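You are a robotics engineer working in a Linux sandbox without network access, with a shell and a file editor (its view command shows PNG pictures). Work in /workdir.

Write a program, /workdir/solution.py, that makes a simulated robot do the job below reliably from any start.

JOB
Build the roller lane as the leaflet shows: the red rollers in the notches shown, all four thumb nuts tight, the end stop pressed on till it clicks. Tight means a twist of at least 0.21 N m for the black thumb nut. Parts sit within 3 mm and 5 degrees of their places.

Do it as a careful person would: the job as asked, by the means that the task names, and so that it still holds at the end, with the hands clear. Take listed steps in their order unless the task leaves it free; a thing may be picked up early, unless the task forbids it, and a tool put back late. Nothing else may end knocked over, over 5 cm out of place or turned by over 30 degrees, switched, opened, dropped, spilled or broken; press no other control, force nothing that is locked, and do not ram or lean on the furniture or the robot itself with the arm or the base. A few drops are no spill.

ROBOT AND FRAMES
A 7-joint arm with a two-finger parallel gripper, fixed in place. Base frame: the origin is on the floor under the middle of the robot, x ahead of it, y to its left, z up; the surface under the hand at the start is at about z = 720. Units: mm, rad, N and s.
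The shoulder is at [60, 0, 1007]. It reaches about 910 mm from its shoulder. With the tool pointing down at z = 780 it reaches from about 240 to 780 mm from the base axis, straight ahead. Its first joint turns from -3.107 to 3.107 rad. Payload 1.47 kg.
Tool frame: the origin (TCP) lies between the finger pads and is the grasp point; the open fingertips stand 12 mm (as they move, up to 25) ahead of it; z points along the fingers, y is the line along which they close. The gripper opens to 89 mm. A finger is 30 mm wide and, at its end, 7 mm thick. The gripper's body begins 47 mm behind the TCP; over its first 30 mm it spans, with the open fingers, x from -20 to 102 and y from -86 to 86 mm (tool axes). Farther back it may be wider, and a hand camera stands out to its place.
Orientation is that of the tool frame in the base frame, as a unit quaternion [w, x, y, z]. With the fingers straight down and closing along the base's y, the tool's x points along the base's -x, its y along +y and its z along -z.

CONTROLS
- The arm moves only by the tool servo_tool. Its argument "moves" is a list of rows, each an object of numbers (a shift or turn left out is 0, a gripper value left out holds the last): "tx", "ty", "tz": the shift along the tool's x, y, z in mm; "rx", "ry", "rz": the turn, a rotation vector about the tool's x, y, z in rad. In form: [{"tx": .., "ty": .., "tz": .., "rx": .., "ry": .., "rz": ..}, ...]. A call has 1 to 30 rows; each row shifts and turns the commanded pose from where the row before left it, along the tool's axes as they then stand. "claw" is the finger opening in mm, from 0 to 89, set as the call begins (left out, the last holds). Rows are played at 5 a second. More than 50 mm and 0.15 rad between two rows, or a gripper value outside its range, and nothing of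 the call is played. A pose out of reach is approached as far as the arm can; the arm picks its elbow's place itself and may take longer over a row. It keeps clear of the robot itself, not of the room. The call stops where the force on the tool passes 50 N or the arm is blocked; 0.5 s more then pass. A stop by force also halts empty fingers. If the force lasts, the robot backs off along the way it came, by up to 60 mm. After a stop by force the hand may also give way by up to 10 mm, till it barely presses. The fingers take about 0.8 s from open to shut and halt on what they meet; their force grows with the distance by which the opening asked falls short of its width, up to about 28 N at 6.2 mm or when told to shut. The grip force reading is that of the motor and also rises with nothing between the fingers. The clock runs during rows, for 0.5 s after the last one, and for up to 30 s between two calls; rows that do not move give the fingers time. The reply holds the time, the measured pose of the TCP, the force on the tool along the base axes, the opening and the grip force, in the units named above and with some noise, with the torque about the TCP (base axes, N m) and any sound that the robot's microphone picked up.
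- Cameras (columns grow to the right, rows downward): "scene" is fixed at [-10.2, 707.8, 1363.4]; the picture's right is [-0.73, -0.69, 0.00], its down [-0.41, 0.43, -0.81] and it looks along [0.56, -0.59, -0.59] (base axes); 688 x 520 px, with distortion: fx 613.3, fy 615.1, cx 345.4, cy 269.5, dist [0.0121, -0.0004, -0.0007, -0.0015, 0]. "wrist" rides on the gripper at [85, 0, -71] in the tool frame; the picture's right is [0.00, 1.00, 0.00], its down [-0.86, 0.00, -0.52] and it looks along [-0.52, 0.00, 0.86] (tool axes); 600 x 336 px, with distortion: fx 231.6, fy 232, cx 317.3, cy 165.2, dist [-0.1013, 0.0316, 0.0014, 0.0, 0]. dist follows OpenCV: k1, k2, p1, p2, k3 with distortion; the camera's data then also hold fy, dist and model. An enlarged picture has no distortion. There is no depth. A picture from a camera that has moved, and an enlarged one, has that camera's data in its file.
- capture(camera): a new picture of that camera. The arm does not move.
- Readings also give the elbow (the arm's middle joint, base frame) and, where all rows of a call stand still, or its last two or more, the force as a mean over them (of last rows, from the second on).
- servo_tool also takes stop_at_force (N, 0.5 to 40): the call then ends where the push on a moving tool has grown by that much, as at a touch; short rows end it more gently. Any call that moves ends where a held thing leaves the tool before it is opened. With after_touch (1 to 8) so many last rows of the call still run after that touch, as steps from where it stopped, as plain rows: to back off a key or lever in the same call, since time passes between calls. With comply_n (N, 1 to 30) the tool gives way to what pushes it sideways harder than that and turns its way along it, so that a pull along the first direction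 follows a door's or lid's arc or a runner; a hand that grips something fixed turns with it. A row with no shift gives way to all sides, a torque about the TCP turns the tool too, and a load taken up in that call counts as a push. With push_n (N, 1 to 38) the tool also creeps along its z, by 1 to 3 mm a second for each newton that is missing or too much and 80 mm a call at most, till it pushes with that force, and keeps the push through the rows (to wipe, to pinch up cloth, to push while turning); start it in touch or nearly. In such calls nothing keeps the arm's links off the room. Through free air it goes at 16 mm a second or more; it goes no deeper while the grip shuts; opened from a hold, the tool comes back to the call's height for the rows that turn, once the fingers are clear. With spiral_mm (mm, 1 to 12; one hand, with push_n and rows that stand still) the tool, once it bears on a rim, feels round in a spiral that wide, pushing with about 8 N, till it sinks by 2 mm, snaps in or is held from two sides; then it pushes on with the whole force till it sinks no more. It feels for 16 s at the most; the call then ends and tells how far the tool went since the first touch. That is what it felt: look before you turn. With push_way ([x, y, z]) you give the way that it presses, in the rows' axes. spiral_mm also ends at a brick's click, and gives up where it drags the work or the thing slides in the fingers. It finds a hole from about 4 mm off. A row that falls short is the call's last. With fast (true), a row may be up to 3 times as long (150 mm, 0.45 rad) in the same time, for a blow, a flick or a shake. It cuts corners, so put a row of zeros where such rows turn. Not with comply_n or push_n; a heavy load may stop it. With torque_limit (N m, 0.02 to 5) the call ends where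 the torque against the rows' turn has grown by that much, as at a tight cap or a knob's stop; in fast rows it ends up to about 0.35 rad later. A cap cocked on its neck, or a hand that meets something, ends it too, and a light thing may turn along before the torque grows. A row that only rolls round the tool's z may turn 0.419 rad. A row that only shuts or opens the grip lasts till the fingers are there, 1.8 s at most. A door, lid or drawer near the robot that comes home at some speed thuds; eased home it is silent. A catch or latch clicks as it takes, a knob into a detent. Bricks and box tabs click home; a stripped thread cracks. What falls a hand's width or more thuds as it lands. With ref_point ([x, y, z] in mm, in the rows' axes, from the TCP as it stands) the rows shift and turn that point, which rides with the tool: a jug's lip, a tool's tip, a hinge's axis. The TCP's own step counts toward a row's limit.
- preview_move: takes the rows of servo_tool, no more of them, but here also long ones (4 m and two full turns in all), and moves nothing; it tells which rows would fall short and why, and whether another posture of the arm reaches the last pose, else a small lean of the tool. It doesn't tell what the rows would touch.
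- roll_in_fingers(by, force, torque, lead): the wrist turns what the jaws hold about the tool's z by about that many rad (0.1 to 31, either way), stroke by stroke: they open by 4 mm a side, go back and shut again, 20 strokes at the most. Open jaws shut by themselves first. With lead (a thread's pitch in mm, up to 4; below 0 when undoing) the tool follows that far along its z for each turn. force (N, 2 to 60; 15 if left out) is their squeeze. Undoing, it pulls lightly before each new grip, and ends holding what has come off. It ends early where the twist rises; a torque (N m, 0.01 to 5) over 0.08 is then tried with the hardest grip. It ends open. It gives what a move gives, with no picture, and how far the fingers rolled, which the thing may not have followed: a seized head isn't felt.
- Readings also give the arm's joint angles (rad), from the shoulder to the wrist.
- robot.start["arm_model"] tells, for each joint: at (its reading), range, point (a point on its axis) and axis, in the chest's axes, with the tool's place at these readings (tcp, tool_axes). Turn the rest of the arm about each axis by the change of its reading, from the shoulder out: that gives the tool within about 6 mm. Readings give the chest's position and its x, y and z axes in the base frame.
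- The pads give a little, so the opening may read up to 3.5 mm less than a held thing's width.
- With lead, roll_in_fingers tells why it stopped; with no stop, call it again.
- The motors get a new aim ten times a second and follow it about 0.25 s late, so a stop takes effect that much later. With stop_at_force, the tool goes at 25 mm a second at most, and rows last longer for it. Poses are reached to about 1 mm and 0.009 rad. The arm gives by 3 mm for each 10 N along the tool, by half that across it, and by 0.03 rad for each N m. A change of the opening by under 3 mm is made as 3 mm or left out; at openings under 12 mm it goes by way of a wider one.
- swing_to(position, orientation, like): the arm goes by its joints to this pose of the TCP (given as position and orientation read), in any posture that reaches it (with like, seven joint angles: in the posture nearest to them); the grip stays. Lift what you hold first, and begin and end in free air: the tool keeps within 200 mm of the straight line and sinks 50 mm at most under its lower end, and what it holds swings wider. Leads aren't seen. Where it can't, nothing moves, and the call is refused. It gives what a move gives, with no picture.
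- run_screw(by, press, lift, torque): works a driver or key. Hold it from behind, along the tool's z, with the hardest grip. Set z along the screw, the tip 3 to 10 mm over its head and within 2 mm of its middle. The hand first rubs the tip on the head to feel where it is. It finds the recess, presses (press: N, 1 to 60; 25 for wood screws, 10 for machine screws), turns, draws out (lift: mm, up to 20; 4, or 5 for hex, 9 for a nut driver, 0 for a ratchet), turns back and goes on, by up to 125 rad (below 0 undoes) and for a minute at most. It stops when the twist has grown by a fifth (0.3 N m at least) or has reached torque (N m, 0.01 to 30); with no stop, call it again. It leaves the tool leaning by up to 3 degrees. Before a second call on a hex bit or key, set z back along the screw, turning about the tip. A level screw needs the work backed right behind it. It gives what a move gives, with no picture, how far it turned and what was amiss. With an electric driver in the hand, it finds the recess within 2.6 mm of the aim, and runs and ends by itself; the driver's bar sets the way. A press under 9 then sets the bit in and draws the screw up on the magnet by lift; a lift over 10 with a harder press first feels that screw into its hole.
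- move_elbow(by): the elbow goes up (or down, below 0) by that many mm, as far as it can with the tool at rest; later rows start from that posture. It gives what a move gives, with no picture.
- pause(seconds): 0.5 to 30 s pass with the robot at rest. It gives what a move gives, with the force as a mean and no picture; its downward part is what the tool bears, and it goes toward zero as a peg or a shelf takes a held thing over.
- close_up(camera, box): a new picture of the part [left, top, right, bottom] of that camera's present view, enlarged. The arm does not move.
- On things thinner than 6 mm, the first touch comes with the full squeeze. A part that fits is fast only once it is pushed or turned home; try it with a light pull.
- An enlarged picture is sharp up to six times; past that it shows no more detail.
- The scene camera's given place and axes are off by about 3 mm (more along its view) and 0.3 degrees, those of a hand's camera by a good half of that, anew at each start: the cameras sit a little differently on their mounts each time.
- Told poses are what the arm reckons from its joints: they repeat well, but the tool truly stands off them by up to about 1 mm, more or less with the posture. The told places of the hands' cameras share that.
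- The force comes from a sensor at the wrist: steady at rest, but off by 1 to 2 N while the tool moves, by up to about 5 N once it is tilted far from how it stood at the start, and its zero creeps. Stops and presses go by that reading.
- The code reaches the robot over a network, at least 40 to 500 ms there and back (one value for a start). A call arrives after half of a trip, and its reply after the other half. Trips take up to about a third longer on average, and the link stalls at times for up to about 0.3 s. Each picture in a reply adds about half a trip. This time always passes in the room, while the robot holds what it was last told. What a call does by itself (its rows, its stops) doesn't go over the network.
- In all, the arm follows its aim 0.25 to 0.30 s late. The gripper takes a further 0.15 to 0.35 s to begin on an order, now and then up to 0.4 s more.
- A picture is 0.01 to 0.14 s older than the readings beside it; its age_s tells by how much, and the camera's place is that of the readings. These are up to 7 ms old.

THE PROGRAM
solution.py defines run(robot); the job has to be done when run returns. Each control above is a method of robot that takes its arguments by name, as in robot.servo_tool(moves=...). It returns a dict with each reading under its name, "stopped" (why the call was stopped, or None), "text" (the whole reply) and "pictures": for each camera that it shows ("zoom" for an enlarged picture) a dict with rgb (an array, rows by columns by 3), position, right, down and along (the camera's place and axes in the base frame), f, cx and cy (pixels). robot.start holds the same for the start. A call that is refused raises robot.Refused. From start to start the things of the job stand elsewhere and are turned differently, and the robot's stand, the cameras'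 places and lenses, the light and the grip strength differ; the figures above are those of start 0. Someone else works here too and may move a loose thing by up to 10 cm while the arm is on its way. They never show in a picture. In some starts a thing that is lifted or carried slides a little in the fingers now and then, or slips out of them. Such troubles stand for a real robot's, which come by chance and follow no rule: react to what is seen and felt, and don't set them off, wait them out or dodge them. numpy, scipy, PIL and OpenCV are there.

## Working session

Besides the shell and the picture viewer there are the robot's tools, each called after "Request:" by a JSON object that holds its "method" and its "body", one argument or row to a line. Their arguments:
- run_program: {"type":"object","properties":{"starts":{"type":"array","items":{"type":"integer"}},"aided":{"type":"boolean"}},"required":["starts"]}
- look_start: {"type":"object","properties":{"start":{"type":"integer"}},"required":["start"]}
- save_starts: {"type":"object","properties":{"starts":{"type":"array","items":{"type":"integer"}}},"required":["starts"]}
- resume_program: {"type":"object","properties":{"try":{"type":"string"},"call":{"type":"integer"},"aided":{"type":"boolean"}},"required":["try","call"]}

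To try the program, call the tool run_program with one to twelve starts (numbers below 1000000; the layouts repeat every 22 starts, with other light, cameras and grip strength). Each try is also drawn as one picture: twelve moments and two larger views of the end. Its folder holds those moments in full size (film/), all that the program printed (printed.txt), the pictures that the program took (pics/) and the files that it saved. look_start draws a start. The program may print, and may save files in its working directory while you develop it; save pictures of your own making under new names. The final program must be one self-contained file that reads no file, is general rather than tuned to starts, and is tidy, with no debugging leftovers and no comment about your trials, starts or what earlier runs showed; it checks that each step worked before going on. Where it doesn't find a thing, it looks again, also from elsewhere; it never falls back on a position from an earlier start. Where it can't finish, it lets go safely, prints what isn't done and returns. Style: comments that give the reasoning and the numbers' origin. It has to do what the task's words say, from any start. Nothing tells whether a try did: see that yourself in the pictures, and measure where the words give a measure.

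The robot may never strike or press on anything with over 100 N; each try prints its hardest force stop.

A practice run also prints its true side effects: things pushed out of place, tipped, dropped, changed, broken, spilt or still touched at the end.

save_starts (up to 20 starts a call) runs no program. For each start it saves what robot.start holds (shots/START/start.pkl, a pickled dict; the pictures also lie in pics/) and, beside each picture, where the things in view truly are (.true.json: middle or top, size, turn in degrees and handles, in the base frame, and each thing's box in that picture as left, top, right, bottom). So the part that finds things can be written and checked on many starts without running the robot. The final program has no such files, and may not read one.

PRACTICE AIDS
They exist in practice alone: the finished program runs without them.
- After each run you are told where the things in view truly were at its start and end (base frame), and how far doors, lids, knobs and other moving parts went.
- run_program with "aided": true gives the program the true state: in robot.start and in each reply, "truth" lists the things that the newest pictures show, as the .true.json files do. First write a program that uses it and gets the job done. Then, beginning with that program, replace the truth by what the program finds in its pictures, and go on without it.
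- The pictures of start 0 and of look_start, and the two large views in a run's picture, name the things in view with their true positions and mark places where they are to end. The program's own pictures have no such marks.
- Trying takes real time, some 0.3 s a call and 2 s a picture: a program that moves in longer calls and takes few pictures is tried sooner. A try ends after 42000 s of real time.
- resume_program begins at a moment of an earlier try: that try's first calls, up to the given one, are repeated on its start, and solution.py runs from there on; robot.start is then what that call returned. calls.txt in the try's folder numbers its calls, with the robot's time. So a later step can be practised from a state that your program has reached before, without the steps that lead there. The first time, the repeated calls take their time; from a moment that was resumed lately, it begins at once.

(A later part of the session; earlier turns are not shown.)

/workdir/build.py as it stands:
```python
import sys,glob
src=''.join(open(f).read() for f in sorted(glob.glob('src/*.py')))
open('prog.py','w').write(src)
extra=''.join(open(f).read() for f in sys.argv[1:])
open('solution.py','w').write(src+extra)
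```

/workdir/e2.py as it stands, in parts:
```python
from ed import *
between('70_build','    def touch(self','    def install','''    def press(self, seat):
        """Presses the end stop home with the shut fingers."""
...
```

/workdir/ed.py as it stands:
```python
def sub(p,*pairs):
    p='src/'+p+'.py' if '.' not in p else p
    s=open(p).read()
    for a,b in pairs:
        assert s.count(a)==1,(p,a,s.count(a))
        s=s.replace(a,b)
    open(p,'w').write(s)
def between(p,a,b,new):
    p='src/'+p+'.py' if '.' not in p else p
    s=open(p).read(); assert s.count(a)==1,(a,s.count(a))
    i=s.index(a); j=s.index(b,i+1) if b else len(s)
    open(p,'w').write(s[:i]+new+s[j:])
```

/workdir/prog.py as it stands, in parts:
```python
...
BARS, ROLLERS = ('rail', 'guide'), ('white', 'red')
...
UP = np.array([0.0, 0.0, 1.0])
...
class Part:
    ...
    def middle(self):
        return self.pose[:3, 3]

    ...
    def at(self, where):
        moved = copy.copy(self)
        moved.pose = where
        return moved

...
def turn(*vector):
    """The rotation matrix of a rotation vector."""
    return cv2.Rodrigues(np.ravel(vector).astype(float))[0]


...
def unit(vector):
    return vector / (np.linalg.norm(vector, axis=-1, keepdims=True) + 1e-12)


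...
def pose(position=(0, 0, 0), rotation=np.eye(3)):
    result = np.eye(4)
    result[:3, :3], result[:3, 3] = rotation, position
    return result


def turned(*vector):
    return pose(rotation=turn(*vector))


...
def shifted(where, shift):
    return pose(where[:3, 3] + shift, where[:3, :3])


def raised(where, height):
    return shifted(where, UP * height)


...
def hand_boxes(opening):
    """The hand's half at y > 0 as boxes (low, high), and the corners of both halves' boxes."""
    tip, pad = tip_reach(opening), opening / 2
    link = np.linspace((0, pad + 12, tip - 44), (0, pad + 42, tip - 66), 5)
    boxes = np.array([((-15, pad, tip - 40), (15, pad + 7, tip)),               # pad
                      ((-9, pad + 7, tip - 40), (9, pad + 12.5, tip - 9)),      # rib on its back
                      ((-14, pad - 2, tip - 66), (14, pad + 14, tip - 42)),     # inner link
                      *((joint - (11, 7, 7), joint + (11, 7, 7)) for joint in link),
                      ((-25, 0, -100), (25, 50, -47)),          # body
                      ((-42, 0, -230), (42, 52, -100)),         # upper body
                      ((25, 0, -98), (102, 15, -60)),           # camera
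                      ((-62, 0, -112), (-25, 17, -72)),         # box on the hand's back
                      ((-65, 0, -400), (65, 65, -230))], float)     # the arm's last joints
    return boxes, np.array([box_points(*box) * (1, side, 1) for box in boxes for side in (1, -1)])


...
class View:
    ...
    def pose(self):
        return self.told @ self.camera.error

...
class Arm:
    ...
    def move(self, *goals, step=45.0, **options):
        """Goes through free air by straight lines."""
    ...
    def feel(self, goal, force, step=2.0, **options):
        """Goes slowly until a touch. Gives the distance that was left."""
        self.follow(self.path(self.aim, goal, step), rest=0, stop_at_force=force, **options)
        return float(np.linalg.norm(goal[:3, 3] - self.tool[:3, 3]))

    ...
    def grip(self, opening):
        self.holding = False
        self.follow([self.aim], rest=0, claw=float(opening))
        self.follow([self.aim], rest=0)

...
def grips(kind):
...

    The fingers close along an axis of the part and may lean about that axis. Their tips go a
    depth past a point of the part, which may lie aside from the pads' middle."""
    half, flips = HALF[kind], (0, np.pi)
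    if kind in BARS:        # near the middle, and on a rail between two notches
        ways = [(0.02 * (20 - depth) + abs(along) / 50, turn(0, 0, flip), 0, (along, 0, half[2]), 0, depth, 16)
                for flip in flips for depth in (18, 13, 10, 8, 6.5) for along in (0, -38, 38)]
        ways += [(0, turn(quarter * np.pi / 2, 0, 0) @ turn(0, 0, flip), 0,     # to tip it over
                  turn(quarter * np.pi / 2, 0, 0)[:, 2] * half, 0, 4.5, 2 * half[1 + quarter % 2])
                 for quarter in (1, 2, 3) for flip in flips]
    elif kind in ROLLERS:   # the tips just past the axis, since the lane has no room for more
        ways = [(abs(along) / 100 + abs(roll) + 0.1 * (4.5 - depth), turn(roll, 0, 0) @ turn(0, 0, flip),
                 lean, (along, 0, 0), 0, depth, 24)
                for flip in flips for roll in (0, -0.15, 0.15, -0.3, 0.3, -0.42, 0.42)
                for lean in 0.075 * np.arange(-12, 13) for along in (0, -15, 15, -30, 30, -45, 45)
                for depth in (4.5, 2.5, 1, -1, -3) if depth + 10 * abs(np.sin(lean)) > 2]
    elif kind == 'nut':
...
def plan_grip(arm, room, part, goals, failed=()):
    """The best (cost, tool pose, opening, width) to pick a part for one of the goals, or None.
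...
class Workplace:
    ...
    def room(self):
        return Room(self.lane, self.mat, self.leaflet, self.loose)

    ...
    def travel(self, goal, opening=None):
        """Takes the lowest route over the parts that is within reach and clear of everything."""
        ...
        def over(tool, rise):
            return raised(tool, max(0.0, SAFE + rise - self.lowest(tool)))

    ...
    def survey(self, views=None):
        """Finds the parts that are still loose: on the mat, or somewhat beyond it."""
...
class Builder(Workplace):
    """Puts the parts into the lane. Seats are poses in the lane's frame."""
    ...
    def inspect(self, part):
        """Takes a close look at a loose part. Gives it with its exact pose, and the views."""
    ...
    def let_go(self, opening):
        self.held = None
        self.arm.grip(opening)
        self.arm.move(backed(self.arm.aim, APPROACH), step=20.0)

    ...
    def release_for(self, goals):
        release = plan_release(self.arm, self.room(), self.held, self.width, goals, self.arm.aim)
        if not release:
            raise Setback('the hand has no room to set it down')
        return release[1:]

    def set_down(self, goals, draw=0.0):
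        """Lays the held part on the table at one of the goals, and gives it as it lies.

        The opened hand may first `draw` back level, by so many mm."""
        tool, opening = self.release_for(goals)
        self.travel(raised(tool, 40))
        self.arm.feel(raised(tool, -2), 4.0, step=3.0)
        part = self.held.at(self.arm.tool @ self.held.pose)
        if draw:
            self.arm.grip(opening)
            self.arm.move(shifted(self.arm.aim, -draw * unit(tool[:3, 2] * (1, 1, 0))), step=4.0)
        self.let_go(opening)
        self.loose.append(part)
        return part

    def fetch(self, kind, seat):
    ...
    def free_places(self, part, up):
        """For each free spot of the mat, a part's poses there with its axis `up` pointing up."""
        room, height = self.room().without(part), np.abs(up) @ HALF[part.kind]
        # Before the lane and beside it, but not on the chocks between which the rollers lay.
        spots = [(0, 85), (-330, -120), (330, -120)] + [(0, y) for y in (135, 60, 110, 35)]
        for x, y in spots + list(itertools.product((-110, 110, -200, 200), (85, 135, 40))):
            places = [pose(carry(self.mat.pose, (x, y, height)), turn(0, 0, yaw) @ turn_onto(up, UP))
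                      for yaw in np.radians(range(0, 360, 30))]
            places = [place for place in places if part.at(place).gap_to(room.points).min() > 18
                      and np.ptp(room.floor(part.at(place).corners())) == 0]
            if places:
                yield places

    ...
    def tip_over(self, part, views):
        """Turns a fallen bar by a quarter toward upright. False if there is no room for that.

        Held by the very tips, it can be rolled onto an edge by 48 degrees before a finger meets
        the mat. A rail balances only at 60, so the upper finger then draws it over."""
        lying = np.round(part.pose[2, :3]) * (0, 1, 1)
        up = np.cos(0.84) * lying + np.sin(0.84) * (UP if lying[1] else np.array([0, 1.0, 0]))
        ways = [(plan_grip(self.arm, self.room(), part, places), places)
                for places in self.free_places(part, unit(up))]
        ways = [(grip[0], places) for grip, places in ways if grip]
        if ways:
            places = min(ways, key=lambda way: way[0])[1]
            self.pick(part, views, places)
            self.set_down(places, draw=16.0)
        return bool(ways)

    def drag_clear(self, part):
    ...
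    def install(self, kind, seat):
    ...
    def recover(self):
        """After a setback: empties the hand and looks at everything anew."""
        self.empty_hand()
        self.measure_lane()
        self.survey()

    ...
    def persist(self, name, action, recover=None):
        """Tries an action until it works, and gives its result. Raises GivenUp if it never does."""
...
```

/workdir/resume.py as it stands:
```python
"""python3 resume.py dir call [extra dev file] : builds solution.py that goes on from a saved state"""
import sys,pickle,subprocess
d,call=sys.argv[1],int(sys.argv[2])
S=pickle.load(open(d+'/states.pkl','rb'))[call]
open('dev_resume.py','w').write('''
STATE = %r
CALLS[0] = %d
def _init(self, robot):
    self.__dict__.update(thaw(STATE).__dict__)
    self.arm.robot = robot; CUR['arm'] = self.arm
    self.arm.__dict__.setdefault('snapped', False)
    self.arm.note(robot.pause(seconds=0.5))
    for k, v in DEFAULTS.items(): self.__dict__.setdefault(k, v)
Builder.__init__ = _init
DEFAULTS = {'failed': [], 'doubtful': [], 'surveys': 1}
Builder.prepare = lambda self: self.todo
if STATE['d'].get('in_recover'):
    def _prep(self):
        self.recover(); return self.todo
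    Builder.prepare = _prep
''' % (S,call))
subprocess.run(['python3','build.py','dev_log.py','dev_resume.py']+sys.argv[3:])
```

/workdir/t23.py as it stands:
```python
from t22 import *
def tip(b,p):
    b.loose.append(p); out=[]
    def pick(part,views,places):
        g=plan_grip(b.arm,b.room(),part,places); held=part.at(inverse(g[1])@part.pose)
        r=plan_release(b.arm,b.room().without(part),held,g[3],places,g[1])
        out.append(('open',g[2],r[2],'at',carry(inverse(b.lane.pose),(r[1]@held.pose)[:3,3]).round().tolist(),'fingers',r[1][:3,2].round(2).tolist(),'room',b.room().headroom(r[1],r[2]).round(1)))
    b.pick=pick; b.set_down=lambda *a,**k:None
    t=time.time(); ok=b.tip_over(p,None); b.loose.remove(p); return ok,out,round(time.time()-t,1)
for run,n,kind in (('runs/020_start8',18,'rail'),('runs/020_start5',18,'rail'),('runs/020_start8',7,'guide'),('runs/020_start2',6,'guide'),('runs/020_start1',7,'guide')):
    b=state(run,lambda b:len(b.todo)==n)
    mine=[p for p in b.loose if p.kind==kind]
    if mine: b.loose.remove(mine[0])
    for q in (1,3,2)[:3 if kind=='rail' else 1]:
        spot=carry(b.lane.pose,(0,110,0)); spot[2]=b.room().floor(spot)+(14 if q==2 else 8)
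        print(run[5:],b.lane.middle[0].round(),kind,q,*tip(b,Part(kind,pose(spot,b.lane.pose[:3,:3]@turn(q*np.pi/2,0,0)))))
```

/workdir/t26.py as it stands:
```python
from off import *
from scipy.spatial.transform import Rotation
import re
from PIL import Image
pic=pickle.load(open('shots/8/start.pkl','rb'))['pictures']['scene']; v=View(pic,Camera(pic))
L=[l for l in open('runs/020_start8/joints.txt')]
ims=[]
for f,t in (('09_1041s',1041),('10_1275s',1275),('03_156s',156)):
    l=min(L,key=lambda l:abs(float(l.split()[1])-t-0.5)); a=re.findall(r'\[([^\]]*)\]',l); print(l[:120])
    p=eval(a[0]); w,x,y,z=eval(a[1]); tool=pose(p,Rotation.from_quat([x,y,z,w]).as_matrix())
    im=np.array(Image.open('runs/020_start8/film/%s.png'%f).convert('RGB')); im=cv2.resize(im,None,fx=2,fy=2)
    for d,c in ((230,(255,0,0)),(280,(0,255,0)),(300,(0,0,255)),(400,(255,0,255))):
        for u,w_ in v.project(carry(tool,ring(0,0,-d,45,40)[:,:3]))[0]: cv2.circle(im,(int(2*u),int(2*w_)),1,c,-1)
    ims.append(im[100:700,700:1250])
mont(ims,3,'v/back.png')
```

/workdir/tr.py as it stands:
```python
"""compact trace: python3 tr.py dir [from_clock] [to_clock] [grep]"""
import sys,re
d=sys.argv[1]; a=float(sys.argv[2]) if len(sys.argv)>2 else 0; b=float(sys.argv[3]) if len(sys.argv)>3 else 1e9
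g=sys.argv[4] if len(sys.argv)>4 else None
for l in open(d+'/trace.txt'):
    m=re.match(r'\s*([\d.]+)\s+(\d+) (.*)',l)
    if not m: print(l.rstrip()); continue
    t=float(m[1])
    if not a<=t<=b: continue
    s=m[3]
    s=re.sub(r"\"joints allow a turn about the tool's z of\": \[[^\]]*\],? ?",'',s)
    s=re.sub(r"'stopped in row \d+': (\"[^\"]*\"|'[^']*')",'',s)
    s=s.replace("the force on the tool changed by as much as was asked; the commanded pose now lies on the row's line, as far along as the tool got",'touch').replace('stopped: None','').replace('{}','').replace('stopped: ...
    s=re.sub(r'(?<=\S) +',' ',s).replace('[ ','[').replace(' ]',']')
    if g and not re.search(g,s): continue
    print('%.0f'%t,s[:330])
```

View /workdir/v/back.png

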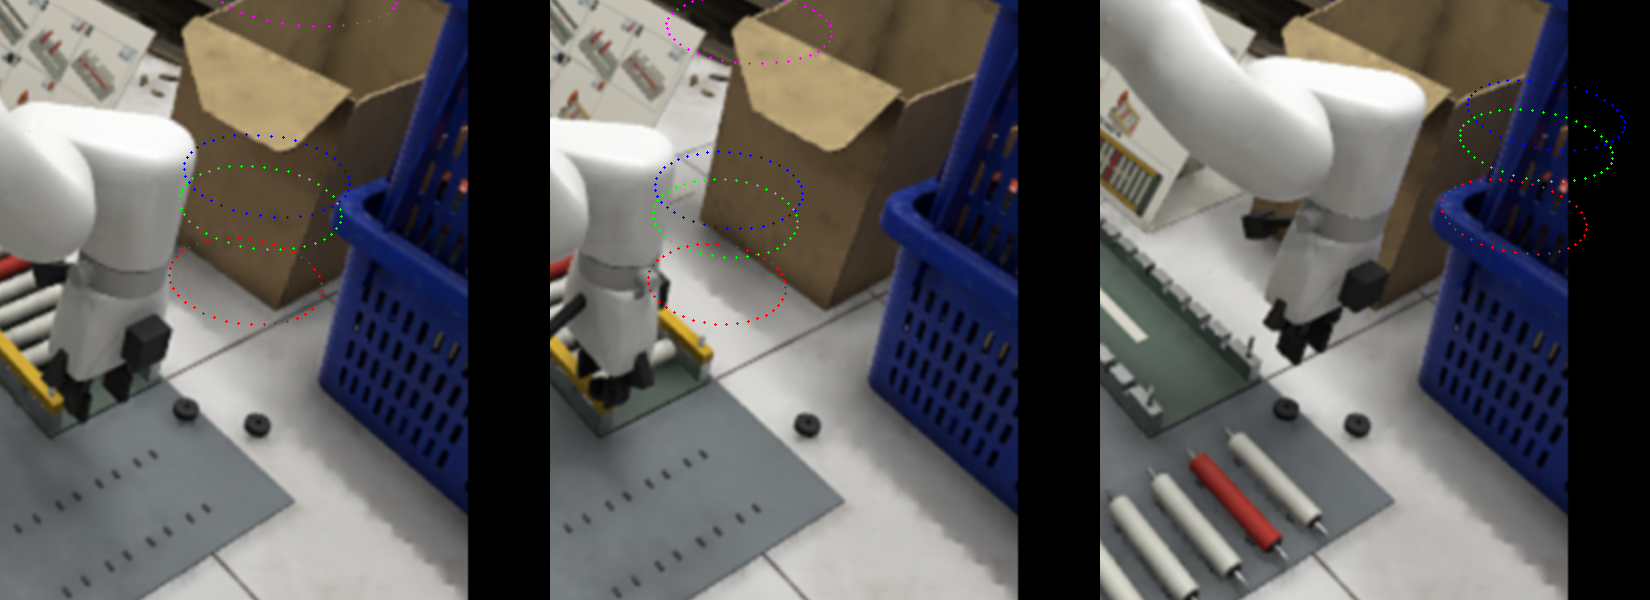

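```bash
cd /workdir && python3 -c "
from PIL import Image; print(Image.open('runs/020_start8/film/09_1041s.png').size)" && sed -i "s/im=cv2.resize(im,None,fx=2,fy=2)/im=cv2.resize(im,(1376,1040))/; s/im\[100:700,700:1250\]/im[100:700,750:1300]/" t26.py && python3 t26.py
```

```text
(640, 400)
560 1041.3 servo_tool [453.0, -252.1, 850.1] [-0.001, 0.708, 0.706, -0.001] j [-0.36, 0.159, -0.215, 2.215, 0.045, 0.777
670 1275.1 roll_in_fingers [453.6, -185.8, 809.8] [0.006, 0.022, 1.0, 0.002] j [-0.035, 0.159, -0.405, 2.374, 0.124, 0.6
101 156.4 servo_tool [595.2, -251.4, 849.5] [-0.001, 0.708, 0.706, 0.001] j [0.003, 0.593, -0.543, 1.66, 0.358, 0.99, -2
```

View /workdir/v/back.png

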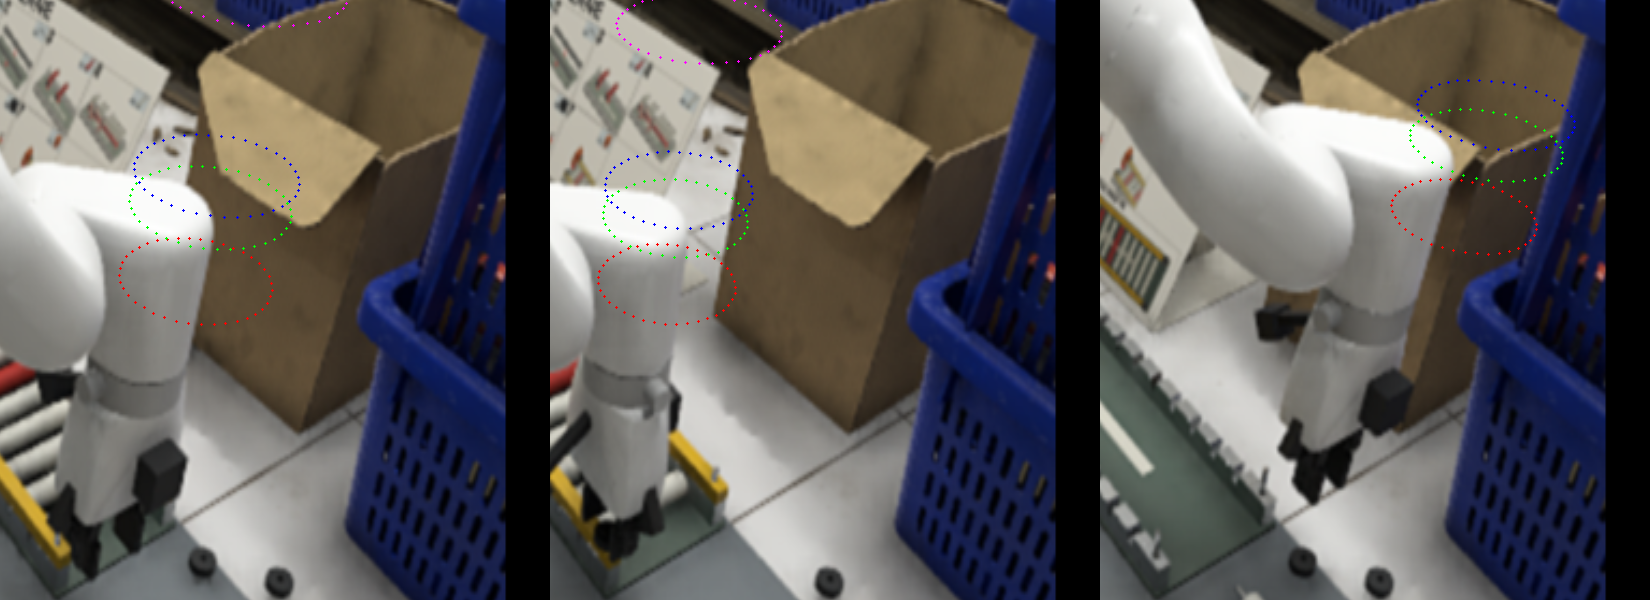

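```bash
cd /workdir && python3 - <<'E'
from ed import *
sub('10_head',("((-65, 0, -400), (65, 65, -230))], float)","((-60, 0, -300), (60, 60, -230))], float)"))
E
python3 build.py dev_log.py && sed -i "s/if mine: b.loose.remove(mine\[0\])/b.loose=[p for p in b.loose if p.kind!=kind]/" t23.py && time python3 t23.py; python3 tr.py runs/023_start22 0 2000 'install|recover|SETBACK|CHAOS|loose' | cut -c1-330
```

```text
020_start8 524.0 rail 1 True [('open', np.float64(44.0), np.float64(32.0), 'at', [-0.0, 142.0, 10.0], 'fingers', [-0.74, 0.0, -0.67], 'room', np.float64(1.2))] 0.5
020_start8 524.0 rail 3 True [('open', np.float64(44.0), np.float64(32.0), 'at', [-0.0, 142.0, 10.0], 'fingers', [-0.74, 0.0, -0.67], 'room', np.float64(1.2))] 0.5
020_start8 524.0 rail 2 True [('open', np.float64(32.0), np.float64(26.0), 'at', [-0.0, 142.0, 9.0], 'fingers', [-0.74, 0.0, -0.67], 'room', np.float64(6.9))] 0.5
020_start5 624.0 rail 1 True [('open', np.float64(44.0), np.float64(32.0), 'at', [2.0, 141.0, 10.0], 'fingers', [-0.74, 0.0, -0.67], 'room', np.float64(1.1))] 0.5
020_start5 624.0 rail 3 True [('open', np.float64(44.0), np.float64(32.0), 'at', [2.0, 141.0, 10.0], 'fingers', [-0.74, -0.0, -0.67], 'room', np.float64(1.1))] 0.5
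020_start5 624.0 rail 2 True [('open', np.float64(32.0), np.float64(26.0), 'at', [2.0, 141.0, 9.0], 'fingers', [-0.74, 0.0, -0.67], 'room', np.float64(6.8))] 0.5
020_start8 524.0 guide 1 True [('open', np.float64(26.0), np.float64(20.0), 'at', [-110.0, 217.0, 5.0], 'fingers', [-0.74, 0.0, -0.67], 'room', np.float64(1.0))] 3.1
020_start2 575.0 guide 1 True [('open', np.float64(26.0), np.float64(20.0), 'at', [-111.0, 216.0, 5.0], 'fingers', [-0.74, 0.0, -0.67], 'room', np.float64(0.8))] 3.2
020_start1 524.0 guide 1 True [('open', np.float64(26.0), np.float64(20.0), 'at', [-200.0, 217.0, 5.0], 'fingers', [0.74, -0.0, -0.67], 'room', np.float64(1.2))] 2.7
54  loose guide [1. 197. 3.] 1.00; stop [393. -53. 28.] 1.00; rail [1. 156. 9.] 0.99; guide [-63. 273. -3.] 0.98; rail [1. 115. 9.] 0.98; nut [-331. -53. 3.] 0.88; nut [332. -53. 3.] 0.88; nut [-281. -124. -2.] 0.87; white [-340. 9. 4.] 0.85; red [340. 61. 7.] 0.80; white [341. 9. 4.] 0.79; red [-339. 60. 6.] 0.75; white [-376. 
132  loose guide [0. 196. 3.] 1.00; rail [1. 114. 9.] 0.99; rail [1. 155. 9.] 0.98; stop [393. -53. 28.] 0.98; guide [-63. 272. -1.] 0.94; nut [333. -54. 3.] 0.90; nut [-281. -124. -4.] 0.89; red [-339. 60. 7.] 0.76; white [-339. 217. 5.] 0.76; nut [-332. -78. 3.] 0.75; white [-376. 166. 6.] 0.75; white [-339. 112. 6.] 0.74; red
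132 install rail [0. -71. 14.] call 66
176  !! CHAOS drop rail at [-0.43 115. 112.41]
179  !! SETBACK it slipped out of the fingers
179 recover call 80
218   loose guide [1. 197. 3.] 1.00; stop [392. -54. 28.] 0.99; guide [-63. 274. -3.] 0.98; rail [1. 156. 9.] 0.98; nut [-333. -77. 2.] 0.86; white [340. 9. 4.] 0.83; red [-339. 61. 6.] 0.80; nut [-282. -124. -3.] 0.78; red [339. 61. 7.] 0.78; white [-342. 10. 2.] 0.77; white [340. 217. 5.] 0.76; white [340. 112. 6.] 0.73; nut [
218 install rail [0. -71. 14.] call 106
309 install rail [0. 71. 14.] call 154
309  !! SETBACK none is to be seen
309 recover call 154
349   loose guide [0. 197. 3.] 0.99; guide [-63. 273. -3.] 0.98; stop [394. -54. 25.] 0.98; nut [332. -53. 3.] 0.90; nut [-282. -124. -3.] 0.88; nut [-333. -77. 3.] 0.88; white [-340. 9. 4.] 0.85; white [341. 9. 4.] 0.78; white [339. 112. 7.] 0.78; red [339. 60. 9.] 0.77; red [-339. 60. 6.] 0.76; white [340. 217. 6.] 0.75; white
349 install rail [0. 71. 14.] call 180
349  !! SETBACK none is to be seen
349 recover call 180
412   loose guide [0. 197. 2.] 0.99; stop [393. -53. 27.] 0.98; guide [-63. 273. -1.] 0.96; nut [-281. -124. -3.] 0.91; nut [332. -53. 2.] 0.88; nut [-332. -77. 4.] 0.79; white [-340. 113. 6.] 0.77; white [-340. 218. 5.] 0.75; red [340. 61. 6.] 0.74; white [340. 8. 6.] 0.72; white [341. 218. 5.] 0.72; white [-376. 167. 5.] 0.72;
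412 install rail [0. 71. 14.] call 206
412  !! SETBACK none is to be seen
412 recover call 206
478   loose guide [0. 197. 3.] 1.00; stop [392. -53. 27.] 0.98; guide [-63. 273. -3.] 0.98; red [340. 61. 6.] 0.90; nut [332. -53. 3.] 0.90; nut [-282. -123. -3.] 0.88; nut [-333. -77. 3.] 0.88; red [-339. 61. 6.] 0.85; white [340. 8. 4.] 0.82; white [-341. 9. 3.] 0.77; white [340. 112. 7.] 0.71; white [-339. 217. 6.] 0.71; whit
478 install rail [0. 71. 14.] call 232
478  !! SETBACK none is to be seen
478 recover call 232
536   loose stop [394. -53. 25.] 1.00; guide [1. 197. 2.] 1.00; guide [-64. 273. -2.] 0.95; nut [333. -53. 2.] 0.92; nut [-281. -124. -3.] 0.91; nut [-332. -77. 2.] 0.90; white [341. 9. 5.] 0.81; white [340. 112. 7.] 0.75; red [-338. 60. 7.] 0.74; white [-339. 112. 6.] 0.74; white [340. 217. 6.] 0.73; white [-340. 217. 6.] 0.73;
536 install rail [0. 71. 14.] call 258
536  !! SETBACK none is to be seen
536 recover call 258
599   loose guide [1. 197. 3.] 1.00; stop [393. -53. 27.] 0.99; guide [-64. 273. -3.] 0.99; nut [-332. -77. 3.] 0.89; nut [-281. -124. -3.] 0.89; nut [332. -53. 3.] 0.83; white [340. 9. 6.] 0.80; red [-339. 60. 7.] 0.77; white [340. 217. 5.] 0.74; red [340. 61. 7.] 0.74; white [-339. 217. 6.] 0.73; white [340. 112. 6.] 0.72; nut
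599 install rail [0. 71. 14.] call 284
599  !! SETBACK none is to be seen
599 recover call 284
665   loose guide [0. 197. 3.] 1.00; stop [391. -53. 30.] 0.99; guide [-63. 274. -3.] 0.98; nut [-282. -124. -3.] 0.92; nut [-333. -77. 3.] 0.91; red [-339. 61. 6.] 0.89; nut [332. -53. 4.] 0.89; red [340. 61. 7.] 0.86; white [341. 8. 4.] 0.80; white [-340. 112. 6.] 0.75; white [339. 112. 7.] 0.75; white [-340. 217. 5.] 0.73; wh
665 install rail [0. 71. 14.] call 310
665  !! SETBACK none is to be seen
665 recover call 310
722   loose guide [1. 197. 3.] 1.00; guide [-62. 272. -1.] 0.98; stop [393. -53. 28.] 0.97; nut [333. -53. 3.] 0.90; nut [-281. -124. -3.] 0.90; nut [-332. -78. 4.] 0.79; white [-339. 217. 6.] 0.76; red [340. 61. 6.] 0.75; white [341. 217. 6.] 0.74; red [-339. 60. 7.] 0.74; white [-339. 9. 6.] 0.74; white [-376. 166. 6.] 0.73; w
722 install rail [0. 71. 14.] call 336
722  !! SETBACK none is to be seen
real	0m12.474s
user	0m11.829s
sys	0m0.848s
```

```bash
cd /workdir && python3 - <<'E'
from ed import *
sub('70_build',("""        # Before the lane and beside it, but not on the chocks between which the rollers lay.
        spots = [(0, 85), (-330, -120), (330, -120)] + [(0, y) for y in (135, 60, 110, 35)]
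        for x, y in spots + list(itertools.product((-110, 110, -200, 200), (85, 135, 40))):
""","""        # Before the lane and beside it, but not on the chocks between which the rollers lay.
        spots = [(0, 85), (-330, -120), (330, -120)] + [(0, y) for y in (135, 60, 110, 35)]
        if part.kind not in BARS:
            spots += itertools.product((-110, 110, -200, 200), (85, 135, 40))
        for x, y in spots:
"""))
E
cat > dev_x.py <<'E'
def _prep2(self):
    self.recover()
    return self.todo[1:2]
Builder.prepare = _prep2
E
python3 resume.py runs/023_start22 154 dev_x.py; sed -n 150,157p runs/023_start22/calls.txt | cut -c1-150
```

```text
150 303.6 s close_up
151 305.7 s servo_tool
152 305.8 s close_up
153 309.1 s servo_tool
154 309.1 s close_up
155 310.7 s servo_tool
156 312.0 s servo_tool
157 314.6 s servo_tool
```

Request:
{"method": "resume_program", "body": {
  "try": "023_start22",
  "call": 154
}}

```text
start 22: the program ran to its end; ended at 1125 s after 362 calls; force stops 0; side effects: none; picture: runs/024_start22/film.png
truly, at the start (base frame, mm): notched rail middle [459.0, 20.0, 740.0], turned -90.0 degrees; yellow guide middle [377.0, 20.0, 734.0], turned -90.0 degrees; notched rail middle [418.0, 20.0, 740.0], turned -90.0 degrees; yellow guide middle [300.0, -44.0, 728.0], turned -92.0 degrees; white roller middle [461.0, 360.0, 738.0], turned -90.0 degrees; red brake roller middle [513.0, -320.0, 738.0], turned -90.0 degrees; white roller middle [357.0, 360.0, 738.0], turned -90.0 degrees; white roller middle [408.0, -357.0, 738.0], turned 99.0 degrees; red brake roller middle [513.0, 360.0, 738.0], turned -90.0 degrees; white roller middle [565.0, -320.0, 738.0], turned -90.0 degrees; white roller middle [298.0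, 301.0, 732.0], turned 95.0 degrees; white roller middle [461.0, -320.0, 738.0], turned -90.0 degrees; white roller middle [565.0, 360.0, 738.0], turned -90.0 degrees; white roller middle [357.0, -320.0, 738.0], turned -90.0 degrees; black thumb nut middle [672.0, 302.0, 731.0], turned -114.0 degrees; black thumb nut middle [627.0, 352.0, 734.0], turned -90.0 degrees
truly, at the end (base frame, mm): notched rail middle [422.0, 21.0, 734.0], turned -90.0 degrees; yellow guide middle [377.0, 20.0, 734.0], turned -90.0 degrees; notched rail middle [646.0, 21.0, 746.0], turned -90.0 degrees; yellow guide middle [300.0, -44.0, 728.0], turned -92.0 degrees; white roller middle [461.0, 360.0, 738.0], turned -90.0 degrees; red brake roller middle [513.0, -320.0, 738.0], turned -90.0 degrees; white roller middle [357.0, 360.0, 738.0], turned -90.0 degrees; white roller middle [409.0, -357.0, 738.0], turned 97.0 degrees; red brake roller middle [513.0, 360.0, 738.0], turned -90.0 degrees; white roller middle [565.0, -320.0, 738.0], turned -90.0 degrees; white roller middle [284.0, 300.0, 732.0], turned 95.0 degrees; white roller middle [461.0, -320.0, 738.0], turned -90.0 degrees; white roller middle [565.0, 360.0, 738.0], turned -90.0 degrees; white roller middle [357.0, -320.0, 738.0], turned -90.0 degrees; black thumb nut middle [672.0, 302.0, 731.0], turned -114.0 degrees; black thumb nut middle [627.0, 352.0, 734.0], turned -90.0 degrees
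notched rail: it had fallen over
notched rail: it had fallen over
notched rail: it had fallen over
notched rail: it had fallen over
notched rail: it slipped out of the fingers
notched rail: it had fallen over
notched rail: it had fallen over
notched rail: it had fallen over
Gave up at: notched rail. Not built: notched rail.
calls 516 real 1159
```

```bash
cd /workdir; python3 tr.py runs/024_start22 0 560 | cut -c1-260 | grep -v 'loose' | head -120
```

```text
309 . pause {'seconds': 0.5} pos [503.3, -251.0, 849.9] F [0.1, -0.2, -0.2] M [0.02, 0.0, 0.0] op 25.6 {'mean force': [0.1, -0.14, -0.2]}
310 recover call 155
311  straighten call 156
318  measure_lane call 159
330   fit measure_lane lane views [0, 1, 2, 3] q 0.95 [1. 0.87 0.97 1.] moved [0.15 -0.07 -0.] [0. -0. 0.1]
330   fit measure_lane lane views [0, 1, 2, 3] q 0.96 [1. 0.84 0.99 1.] moved [0.13 -0.07 -0.] [0. -0. 0.2]
330  survey call 167
350 install rail [0. 71. 14.] call 181
350  inspect rail [0.63 102.84 3.05] tilt 1.57 q 1.00 call 181
381   fit inspect rail views [10, 11] q 1.00 [1. 1.] moved [-0.12 1.19 0.8] [2.2 -2.3 6.1]
381  stopover rail [0.51 103.63 1.86] tilt 1.57 q 1.00 call 185
381   -> 0 []
381  tip_over rail [0.51 103.63 1.86] tilt 1.57 q 1.00 call 185
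381   pick rail [0.51 103.63 1.86] tilt 1.57 q 1.00 call 185
388    fit pick rail views [10, 11, 12] q 0.96 [1. 1. 0.93] moved [-0.03 -0.17 0.05] [0.8 0.4 0.7]
389    . feel{ 5.0} pos [470.5, 21.3, 761.8] F [0.3, -0.2, 0.3] M [0.03, 0.04, 0.01] op 43.5 
396    held [-0.62 0. 28.38] x [1. -0. 0.] z [-0. -1. -0.] open 28.0 lean [-0. -0. 0.] joints [0.16 0.09 -0.11 2.46 0.01 0.59 -1.53] model roll -1.52
396   set_down call 192
399    . feel{ 4.0} pos [452.7, 21.5, 760.4] F [0.4, -0.1, -2.3] M [-0.09, -0.15, -0.04] op 28.0 row 15: touch 
410   -> True
410  !! SETBACK it had fallen over
410 recover call 200
412  straighten call 201
418  measure_lane call 204
430   fit measure_lane lane views [13, 14, 15, 16] q 0.92 [1. 0.79 0.97 1.] moved [-0.61 0.22 -0.] [0. 0. -0.]
430   fit measure_lane lane views [13, 14, 15, 16] q 0.96 [1. 0.85 1. 1.] moved [-0.54 0.21 -0.] [0. 0. 0.2]
430  survey call 212
450 install rail [0. 71. 14.] call 226
450  inspect rail [2.07 152.28 2.46] tilt 1.56 q 0.98 call 226
482   fit inspect rail views [23, 24] q 0.98 [1. 0.97] moved [-0.62 0.52 0.46] [3.8 2.8 -3.9]
482  stopover rail [1.45 152.74 1.95] tilt 1.56 q 0.98 call 230
482   -> 0 []
482  tip_over rail [1.45 152.74 1.95] tilt 1.56 q 0.98 call 230
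482   pick rail [1.45 152.74 1.95] tilt 1.56 q 0.98 call 230
486    fit pick rail views [23, 24, 25] q 0.98 [1. 0.95 0.98] moved [0. -0.22 0.02] [1.1 -0.4 0.1]
486    . feel{ 5.0} pos [421.4, 21.2, 762.4] F [0.2, -0.1, 0.1] M [0.03, 0.02, 0.01] op 44.0 
495    held [-0.18 0. 29.15] x [1. 0. 0.] z [0. -1. 0.] open 28.0 lean [0. 0.01 0.] joints [-0.06 -0.04 0.12 2.62 0.02 0.58 -1.52] model roll -1.52
495   set_down call 237
498    . feel{ 4.0} pos [452.2, 20.2, 760.9] F [0.7, 0.0, -2.8] M [0.04, -0.09, 0.01] op 28.0 row 15: touch 
510   -> True
510  !! SETBACK it had fallen over
510 recover call 245
511  straighten call 246
517  measure_lane call 249
529   fit measure_lane lane views [26, 27, 28, 29] q 0.90 [1. 0.72 0.96 1.] moved [-0.48 0.02 0.] [0. 0. -1.8]
529   fit measure_lane lane views [26, 27, 28, 29] q 0.96 [1. 0.85 1. 1.] moved [-0.05 -0.05 -0.] [0. 0. -0.8]
529  survey call 257
549 install rail [0. 71. 14.] call 271
549  inspect rail [0.92 152.65 2.75] tilt 1.56 q 0.98 call 271
```

```bash
cd /workdir && python3 - <<'E'
from ed import *
sub('50_plan',("turn(quarter * np.pi / 2, 0, 0)[:, 2] * half, 0, 4.5, 2 * half[1 + quarter % 2])","turn(quarter * np.pi / 2, 0, 0)[:, 2] * half, 0, 7.5, 2 * half[1 + quarter % 2])"))
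sub('70_build',("""    def set_down(self, goals, draw=0.0):
        \"\"\"Lays the held part on the table at one of the goals, and gives it as it lies.

        The opened hand may first `draw` back level, by so many mm.\"\"\"
        tool, opening = self.release_for(goals)
        self.travel(raised(tool, 40))
        self.arm.feel(raised(tool, -2), 4.0, step=3.0)
        part = self.held.at(self.arm.tool @ self.held.pose)
        if draw:
            self.arm.grip(opening)
            self.arm.move(shifted(self.arm.aim, -draw * unit(tool[:3, 2] * (1, 1, 0))), step=4.0)
        self.let_go(opening)
        self.loose.append(part)
        return part
""","""    def touch_down(self, goals):
        \"\"\"Lowers the held part onto the table at one of the goals. Gives the opening to let go.\"\"\"
        tool, opening = self.release_for(goals)
        self.travel(raised(tool, 40))
        self.arm.feel(raised(tool, -2), 4.0, step=3.0)
        return opening

    def set_down(self, goals):
        \"\"\"Lays the held part on the table at one of the goals, and gives it as it lies.\"\"\"
        opening = self.touch_down(goals)
        self.loose.append(self.held.at(self.arm.tool @ self.held.pose))
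        self.let_go(opening)
        return self.loose[-1]
"""),
("""        Held by the very tips, it can be rolled onto an edge by 48 degrees before a finger meets
        the mat. A rail balances only at 60, so the upper finger then draws it over.\"\"\"
        lying = np.round(part.pose[2, :3]) * (0, 1, 1)
        up = np.cos(0.84) * lying + np.sin(0.84) * (UP if lying[1] else np.array([0, 1.0, 0]))
        ways = [(plan_grip(self.arm, self.room(), part, places), places)
                for places in self.free_places(part, unit(up))]
        ways = [(grip[0], places) for grip, places in ways if grip]
        if ways:
            places = min(ways, key=lambda way: way[0])[1]
            self.pick(part, views, places)
            self.set_down(places, draw=16.0)
        return bool(ways)
""","""        It can be rolled onto an edge by 38 degrees before a finger meets the mat. A rail
        balances only at 60, so the jaws open a little and the upper one draws it over,
        rising by a quarter of its way as the bar's corner does.\"\"\"
        arm, lying = self.arm, np.round(part.pose[2, :3]) * (0, 1, 1)
        up = np.cos(0.66) * lying + np.sin(0.66) * (UP if lying[1] else np.array([0, 1.0, 0]))
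        ways = [(plan_grip(arm, self.room(), part, places), places)
                for places in self.free_places(part, unit(up))]
        ways = [(grip[0], places) for grip, places in ways if grip]
        if ways:
            places = min(ways, key=lambda way: way[0])[1]
            self.pick(part, views, places)
            self.touch_down(places)
            arm.grip(self.width + 4)
            back = -unit(arm.aim[:3, 2] * (1, 1, 0))
            arm.move(shifted(arm.aim, 24 * (back + UP / 4)), step=3.0)
            self.let_go(self.width + 10)
        return bool(ways)
"""))
E
python3 build.py dev_log.py && sed -i "s/b.pick=pick; b.set_down=lambda \*a,\*\*k:None/b.pick=pick; b.touch_down=b.let_go=b.arm.grip=b.arm.move=lambda *a,**k:None/" t23.py && python3 t23.py | sed 's/np.float64//g'
cat > dev_x.py <<'E'
ATTEMPTS = 3
def _prep2(self):
    self.survey()
    self.persist('rail', lambda: self.install(*self.todo[1]), self.recover)
    # throw a guide onto its side, then try to stand it up again
    part, views = self.inspect(max([p for p in self.loose if p.kind == 'guide'], key=lambda p: p.middle[0]))
    part = part.at(part.pose @ turned(np.pi / 2, 0, 0)); self.loose[-1] = part
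    self.tip_over(part, views)
    self.recover()
    for part in [p for p in self.loose if p.fallen]:
        part, views = self.inspect(part)
        self.tip_over(part, views)
        self.survey()
    return []
Builder.prepare = _prep2
E
python3 resume.py runs/023_start22 154 dev_x.py
```

```text
020_start8 524.0 rail 1 True [('open', (44.0), (32.0), 'at', [-0.0, 117.0, 9.0], 'fingers', [-0.61, 0.0, -0.79], 'room', (1.4))] 0.4
020_start8 524.0 rail 3 True [('open', (44.0), (32.0), 'at', [-0.0, 142.0, 9.0], 'fingers', [-0.61, 0.0, -0.79], 'room', (1.4))] 0.4
020_start8 524.0 rail 2 True [('open', (32.0), (26.0), 'at', [-0.0, 142.0, 10.0], 'fingers', [-0.61, 0.0, -0.79], 'room', (9.0))] 0.3
020_start5 624.0 rail 1 True [('open', (44.0), (32.0), 'at', [2.0, 141.0, 9.0], 'fingers', [-0.61, 0.0, -0.79], 'room', (1.3))] 0.3
020_start5 624.0 rail 3 True [('open', (44.0), (32.0), 'at', [2.0, 116.0, 9.0], 'fingers', [-0.61, -0.0, -0.79], 'room', (1.4))] 0.4
020_start5 624.0 rail 2 True [('open', (32.0), (26.0), 'at', [2.0, 116.0, 10.0], 'fingers', [-0.61, 0.0, -0.79], 'room', (8.9))] 0.3
020_start8 524.0 guide 1 True [('open', (26.0), (20.0), 'at', [-0.0, 192.0, 5.0], 'fingers', [-0.61, 0.0, -0.79], 'room', (1.3))] 1.2
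020_start2 575.0 guide 1 True [('open', (26.0), (20.0), 'at', [-1.0, 191.0, 5.0], 'fingers', [-0.61, 0.0, -0.79], 'room', (1.2))] 1.3
020_start1 524.0 guide 1 True [('open', (26.0), (20.0), 'at', [0.0, 192.0, 5.0], 'fingers', [-0.61, 0.0, -0.79], 'room', (1.2))] 1.3
```

Request:
{"method": "resume_program", "body": {
  "try": "023_start22",
  "call": 154
}}

```text
start 22: the program ran to its end; ended at 677 s after 179 calls; force stops 0; side effects: none; picture: runs/025_start22/film.png
truly, at the start (base frame, mm): notched rail middle [459.0, 20.0, 740.0], turned -90.0 degrees; yellow guide middle [377.0, 20.0, 734.0], turned -90.0 degrees; notched rail middle [418.0, 20.0, 740.0], turned -90.0 degrees; yellow guide middle [300.0, -44.0, 728.0], turned -92.0 degrees; white roller middle [461.0, 360.0, 738.0], turned -90.0 degrees; red brake roller middle [513.0, -320.0, 738.0], turned -90.0 degrees; white roller middle [357.0, 360.0, 738.0], turned -90.0 degrees; white roller middle [408.0, -357.0, 738.0], turned 99.0 degrees; red brake roller middle [513.0, 360.0, 738.0], turned -90.0 degrees; white roller middle [565.0, -320.0, 738.0], turned -90.0 degrees; white roller middle [298.0, 301.0, 732.0], turned 95.0 degrees; white roller middle [461.0, -320.0, 738.0], turned -90.0 degrees; white roller middle [565.0, 360.0, 738.0], turned -90.0 degrees; white roller middle [357.0, -320.0, 738.0], turned -90.0 degrees; black thumb nut middle [672.0, 302.0, 731.0], turned -114.0 degrees; black thumb nut middle [627.0, 352.0, 734.0], turned -90.0 degrees
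truly, at the end (base frame, mm): notched rail middle [504.0, 21.0, 746.0], turned -90.0 degrees; yellow guide middle [374.0, 20.0, 734.0], turned -90.0 degrees; notched rail middle [646.0, 21.0, 746.0], turned -90.0 degrees; yellow guide middle [300.0, -44.0, 728.0], turned -92.0 degrees; white roller middle [461.0, 360.0, 738.0], turned -90.0 degrees; red brake roller middle [513.0, -320.0, 738.0], turned -90.0 degrees; white roller middle [357.0, 360.0, 738.0], turned -90.0 degrees; white roller middle [409.0, -357.0, 738.0], turned 97.0 degrees; red brake roller middle [513.0, 360.0, 738.0], turned -90.0 degrees; white roller middle [565.0, -320.0, 738.0], turned -90.0 degrees; white roller middle [284.0, 300.0, 732.0], turned 95.0 degrees; white roller middle [461.0, -320.0, 738.0], turned -90.0 degrees; white roller middle [565.0, 360.0, 738.0], turned -90.0 degrees; white roller middle [357.0, -320.0, 738.0], turned -90.0 degrees; black thumb nut middle [672.0, 302.0, 731.0], turned -114.0 degrees; black thumb nut middle [627.0, 352.0, 734.0], turned -90.0 degrees
rail: it had fallen over
The lane is built.
calls 333 real 311
```

```bash
cd /workdir && python3 tr.py runs/025_start22 0 700 'inspect|tip_over|install|SETBACK|lower|feel|confirm' | cut -c1-200
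```

```text
336 install rail [0. 71. 14.] call 172
336  inspect rail [0.74 102.77 2.95] tilt 1.57 q 0.99 call 172
368   fit inspect rail views [6, 7] q 0.99 [1. 0.98] moved [-0.22 0.91 0.7] [8. 2. 0.7]
368  tip_over rail [0.52 103.47 2.03] tilt 1.57 q 0.99 call 176
373    . feel{ 5.0} pos [470.6, 21.2, 759.4] F [0.3, -0.1, 0.1] M [0.02, 0.03, 0.01] op 43.5 
383   . feel{ 4.0} pos [447.6, 21.8, 761.1] F [0.0, 0.2, -0.3] M [0.01, -0.04, 0.03] op 28.0 
395  !! SETBACK it had fallen over
435 install rail [0. 71. 14.] call 217
435  inspect rail [1.73 127.61 9.15] tilt 0.00 q 0.97 call 217
466   fit inspect rail views [19, 20] q 1.00 [1. 1.] moved [-0.53 0.37 -0.58] [-0.5 -2.3 -0.5]
470   . feel{ 5.0} pos [446.4, 21.6, 761.1] F [0.3, -0.2, -0.2] M [0.02, 0.03, 0.01] op 32.1 
482  lower [502.92 20.68 765.72] call 234
483   . feel{ 4.0} pos [502.8, 20.8, 821.0] F [0.3, 0.0, -4.8] M [0.0, 0.05, 0.01] op 16.0 
486   . feel{ 4.0} pos [502.7, 21.3, 766.9] F [0.1, 0.0, -2.6] M [-0.01, 0.05, -0.08] op 16.0 row 19: touch 
494  confirm rail [0. 71. 14.] call 241
505 inspect guide [0.17 196.87 2.72] tilt 0.00 q 1.00 call 249
512  fit inspect guide views [29, 30] q 1.00 [1. 1.] moved [-0.39 0.4 -0.44] [1.2 0.5 -1.]
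512 tip_over guide [-0.21 197.27 2.28] tilt 1.57 q 1.00 call 253
516   . feel{ 5.0} pos [377.0, 19.7, 759.8] F [0.6, 0.3, 0.0] M [-0.03, 0.09, 0.0] op 31.6 
533  . feel{ 4.0} pos [397.3, 21.1, 757.7] F [0.5, 0.5, 1.0] M [-0.13, 0.02, -0.03] op 16.0 row 14: touch 
585 inspect guide [2.3 182.05 2.55] tilt 1.58 q 1.00 call 295
602  fit inspect guide views [42, 43] q 1.00 [1. 1.] moved [-0.75 0.1 -0.56] [1.4 1.9 1.3]
602 tip_over guide [1.54 182.6 2.65] tilt 1.58 q 1.00 call 299
610   . feel{ 5.0} pos [391.5, 21.9, 760.3] F [0.4, 0.0, -0.1] M [0.0, 0.06, 0.0] op 32.1 
627  . feel{ 4.0} pos [396.6, 19.7, 757.8] F [0.3, 0.2, 1.3] M [-0.1, 0.02, 0.0] op 16.0 row 14: touch 
```

```bash
cd /workdir && rm -rf src_bak3 && cp -r src src_bak3 && python3 build.py dev_log.py dev_chaos.py && python3 -c "import solution"
```

```text
(no output)
```

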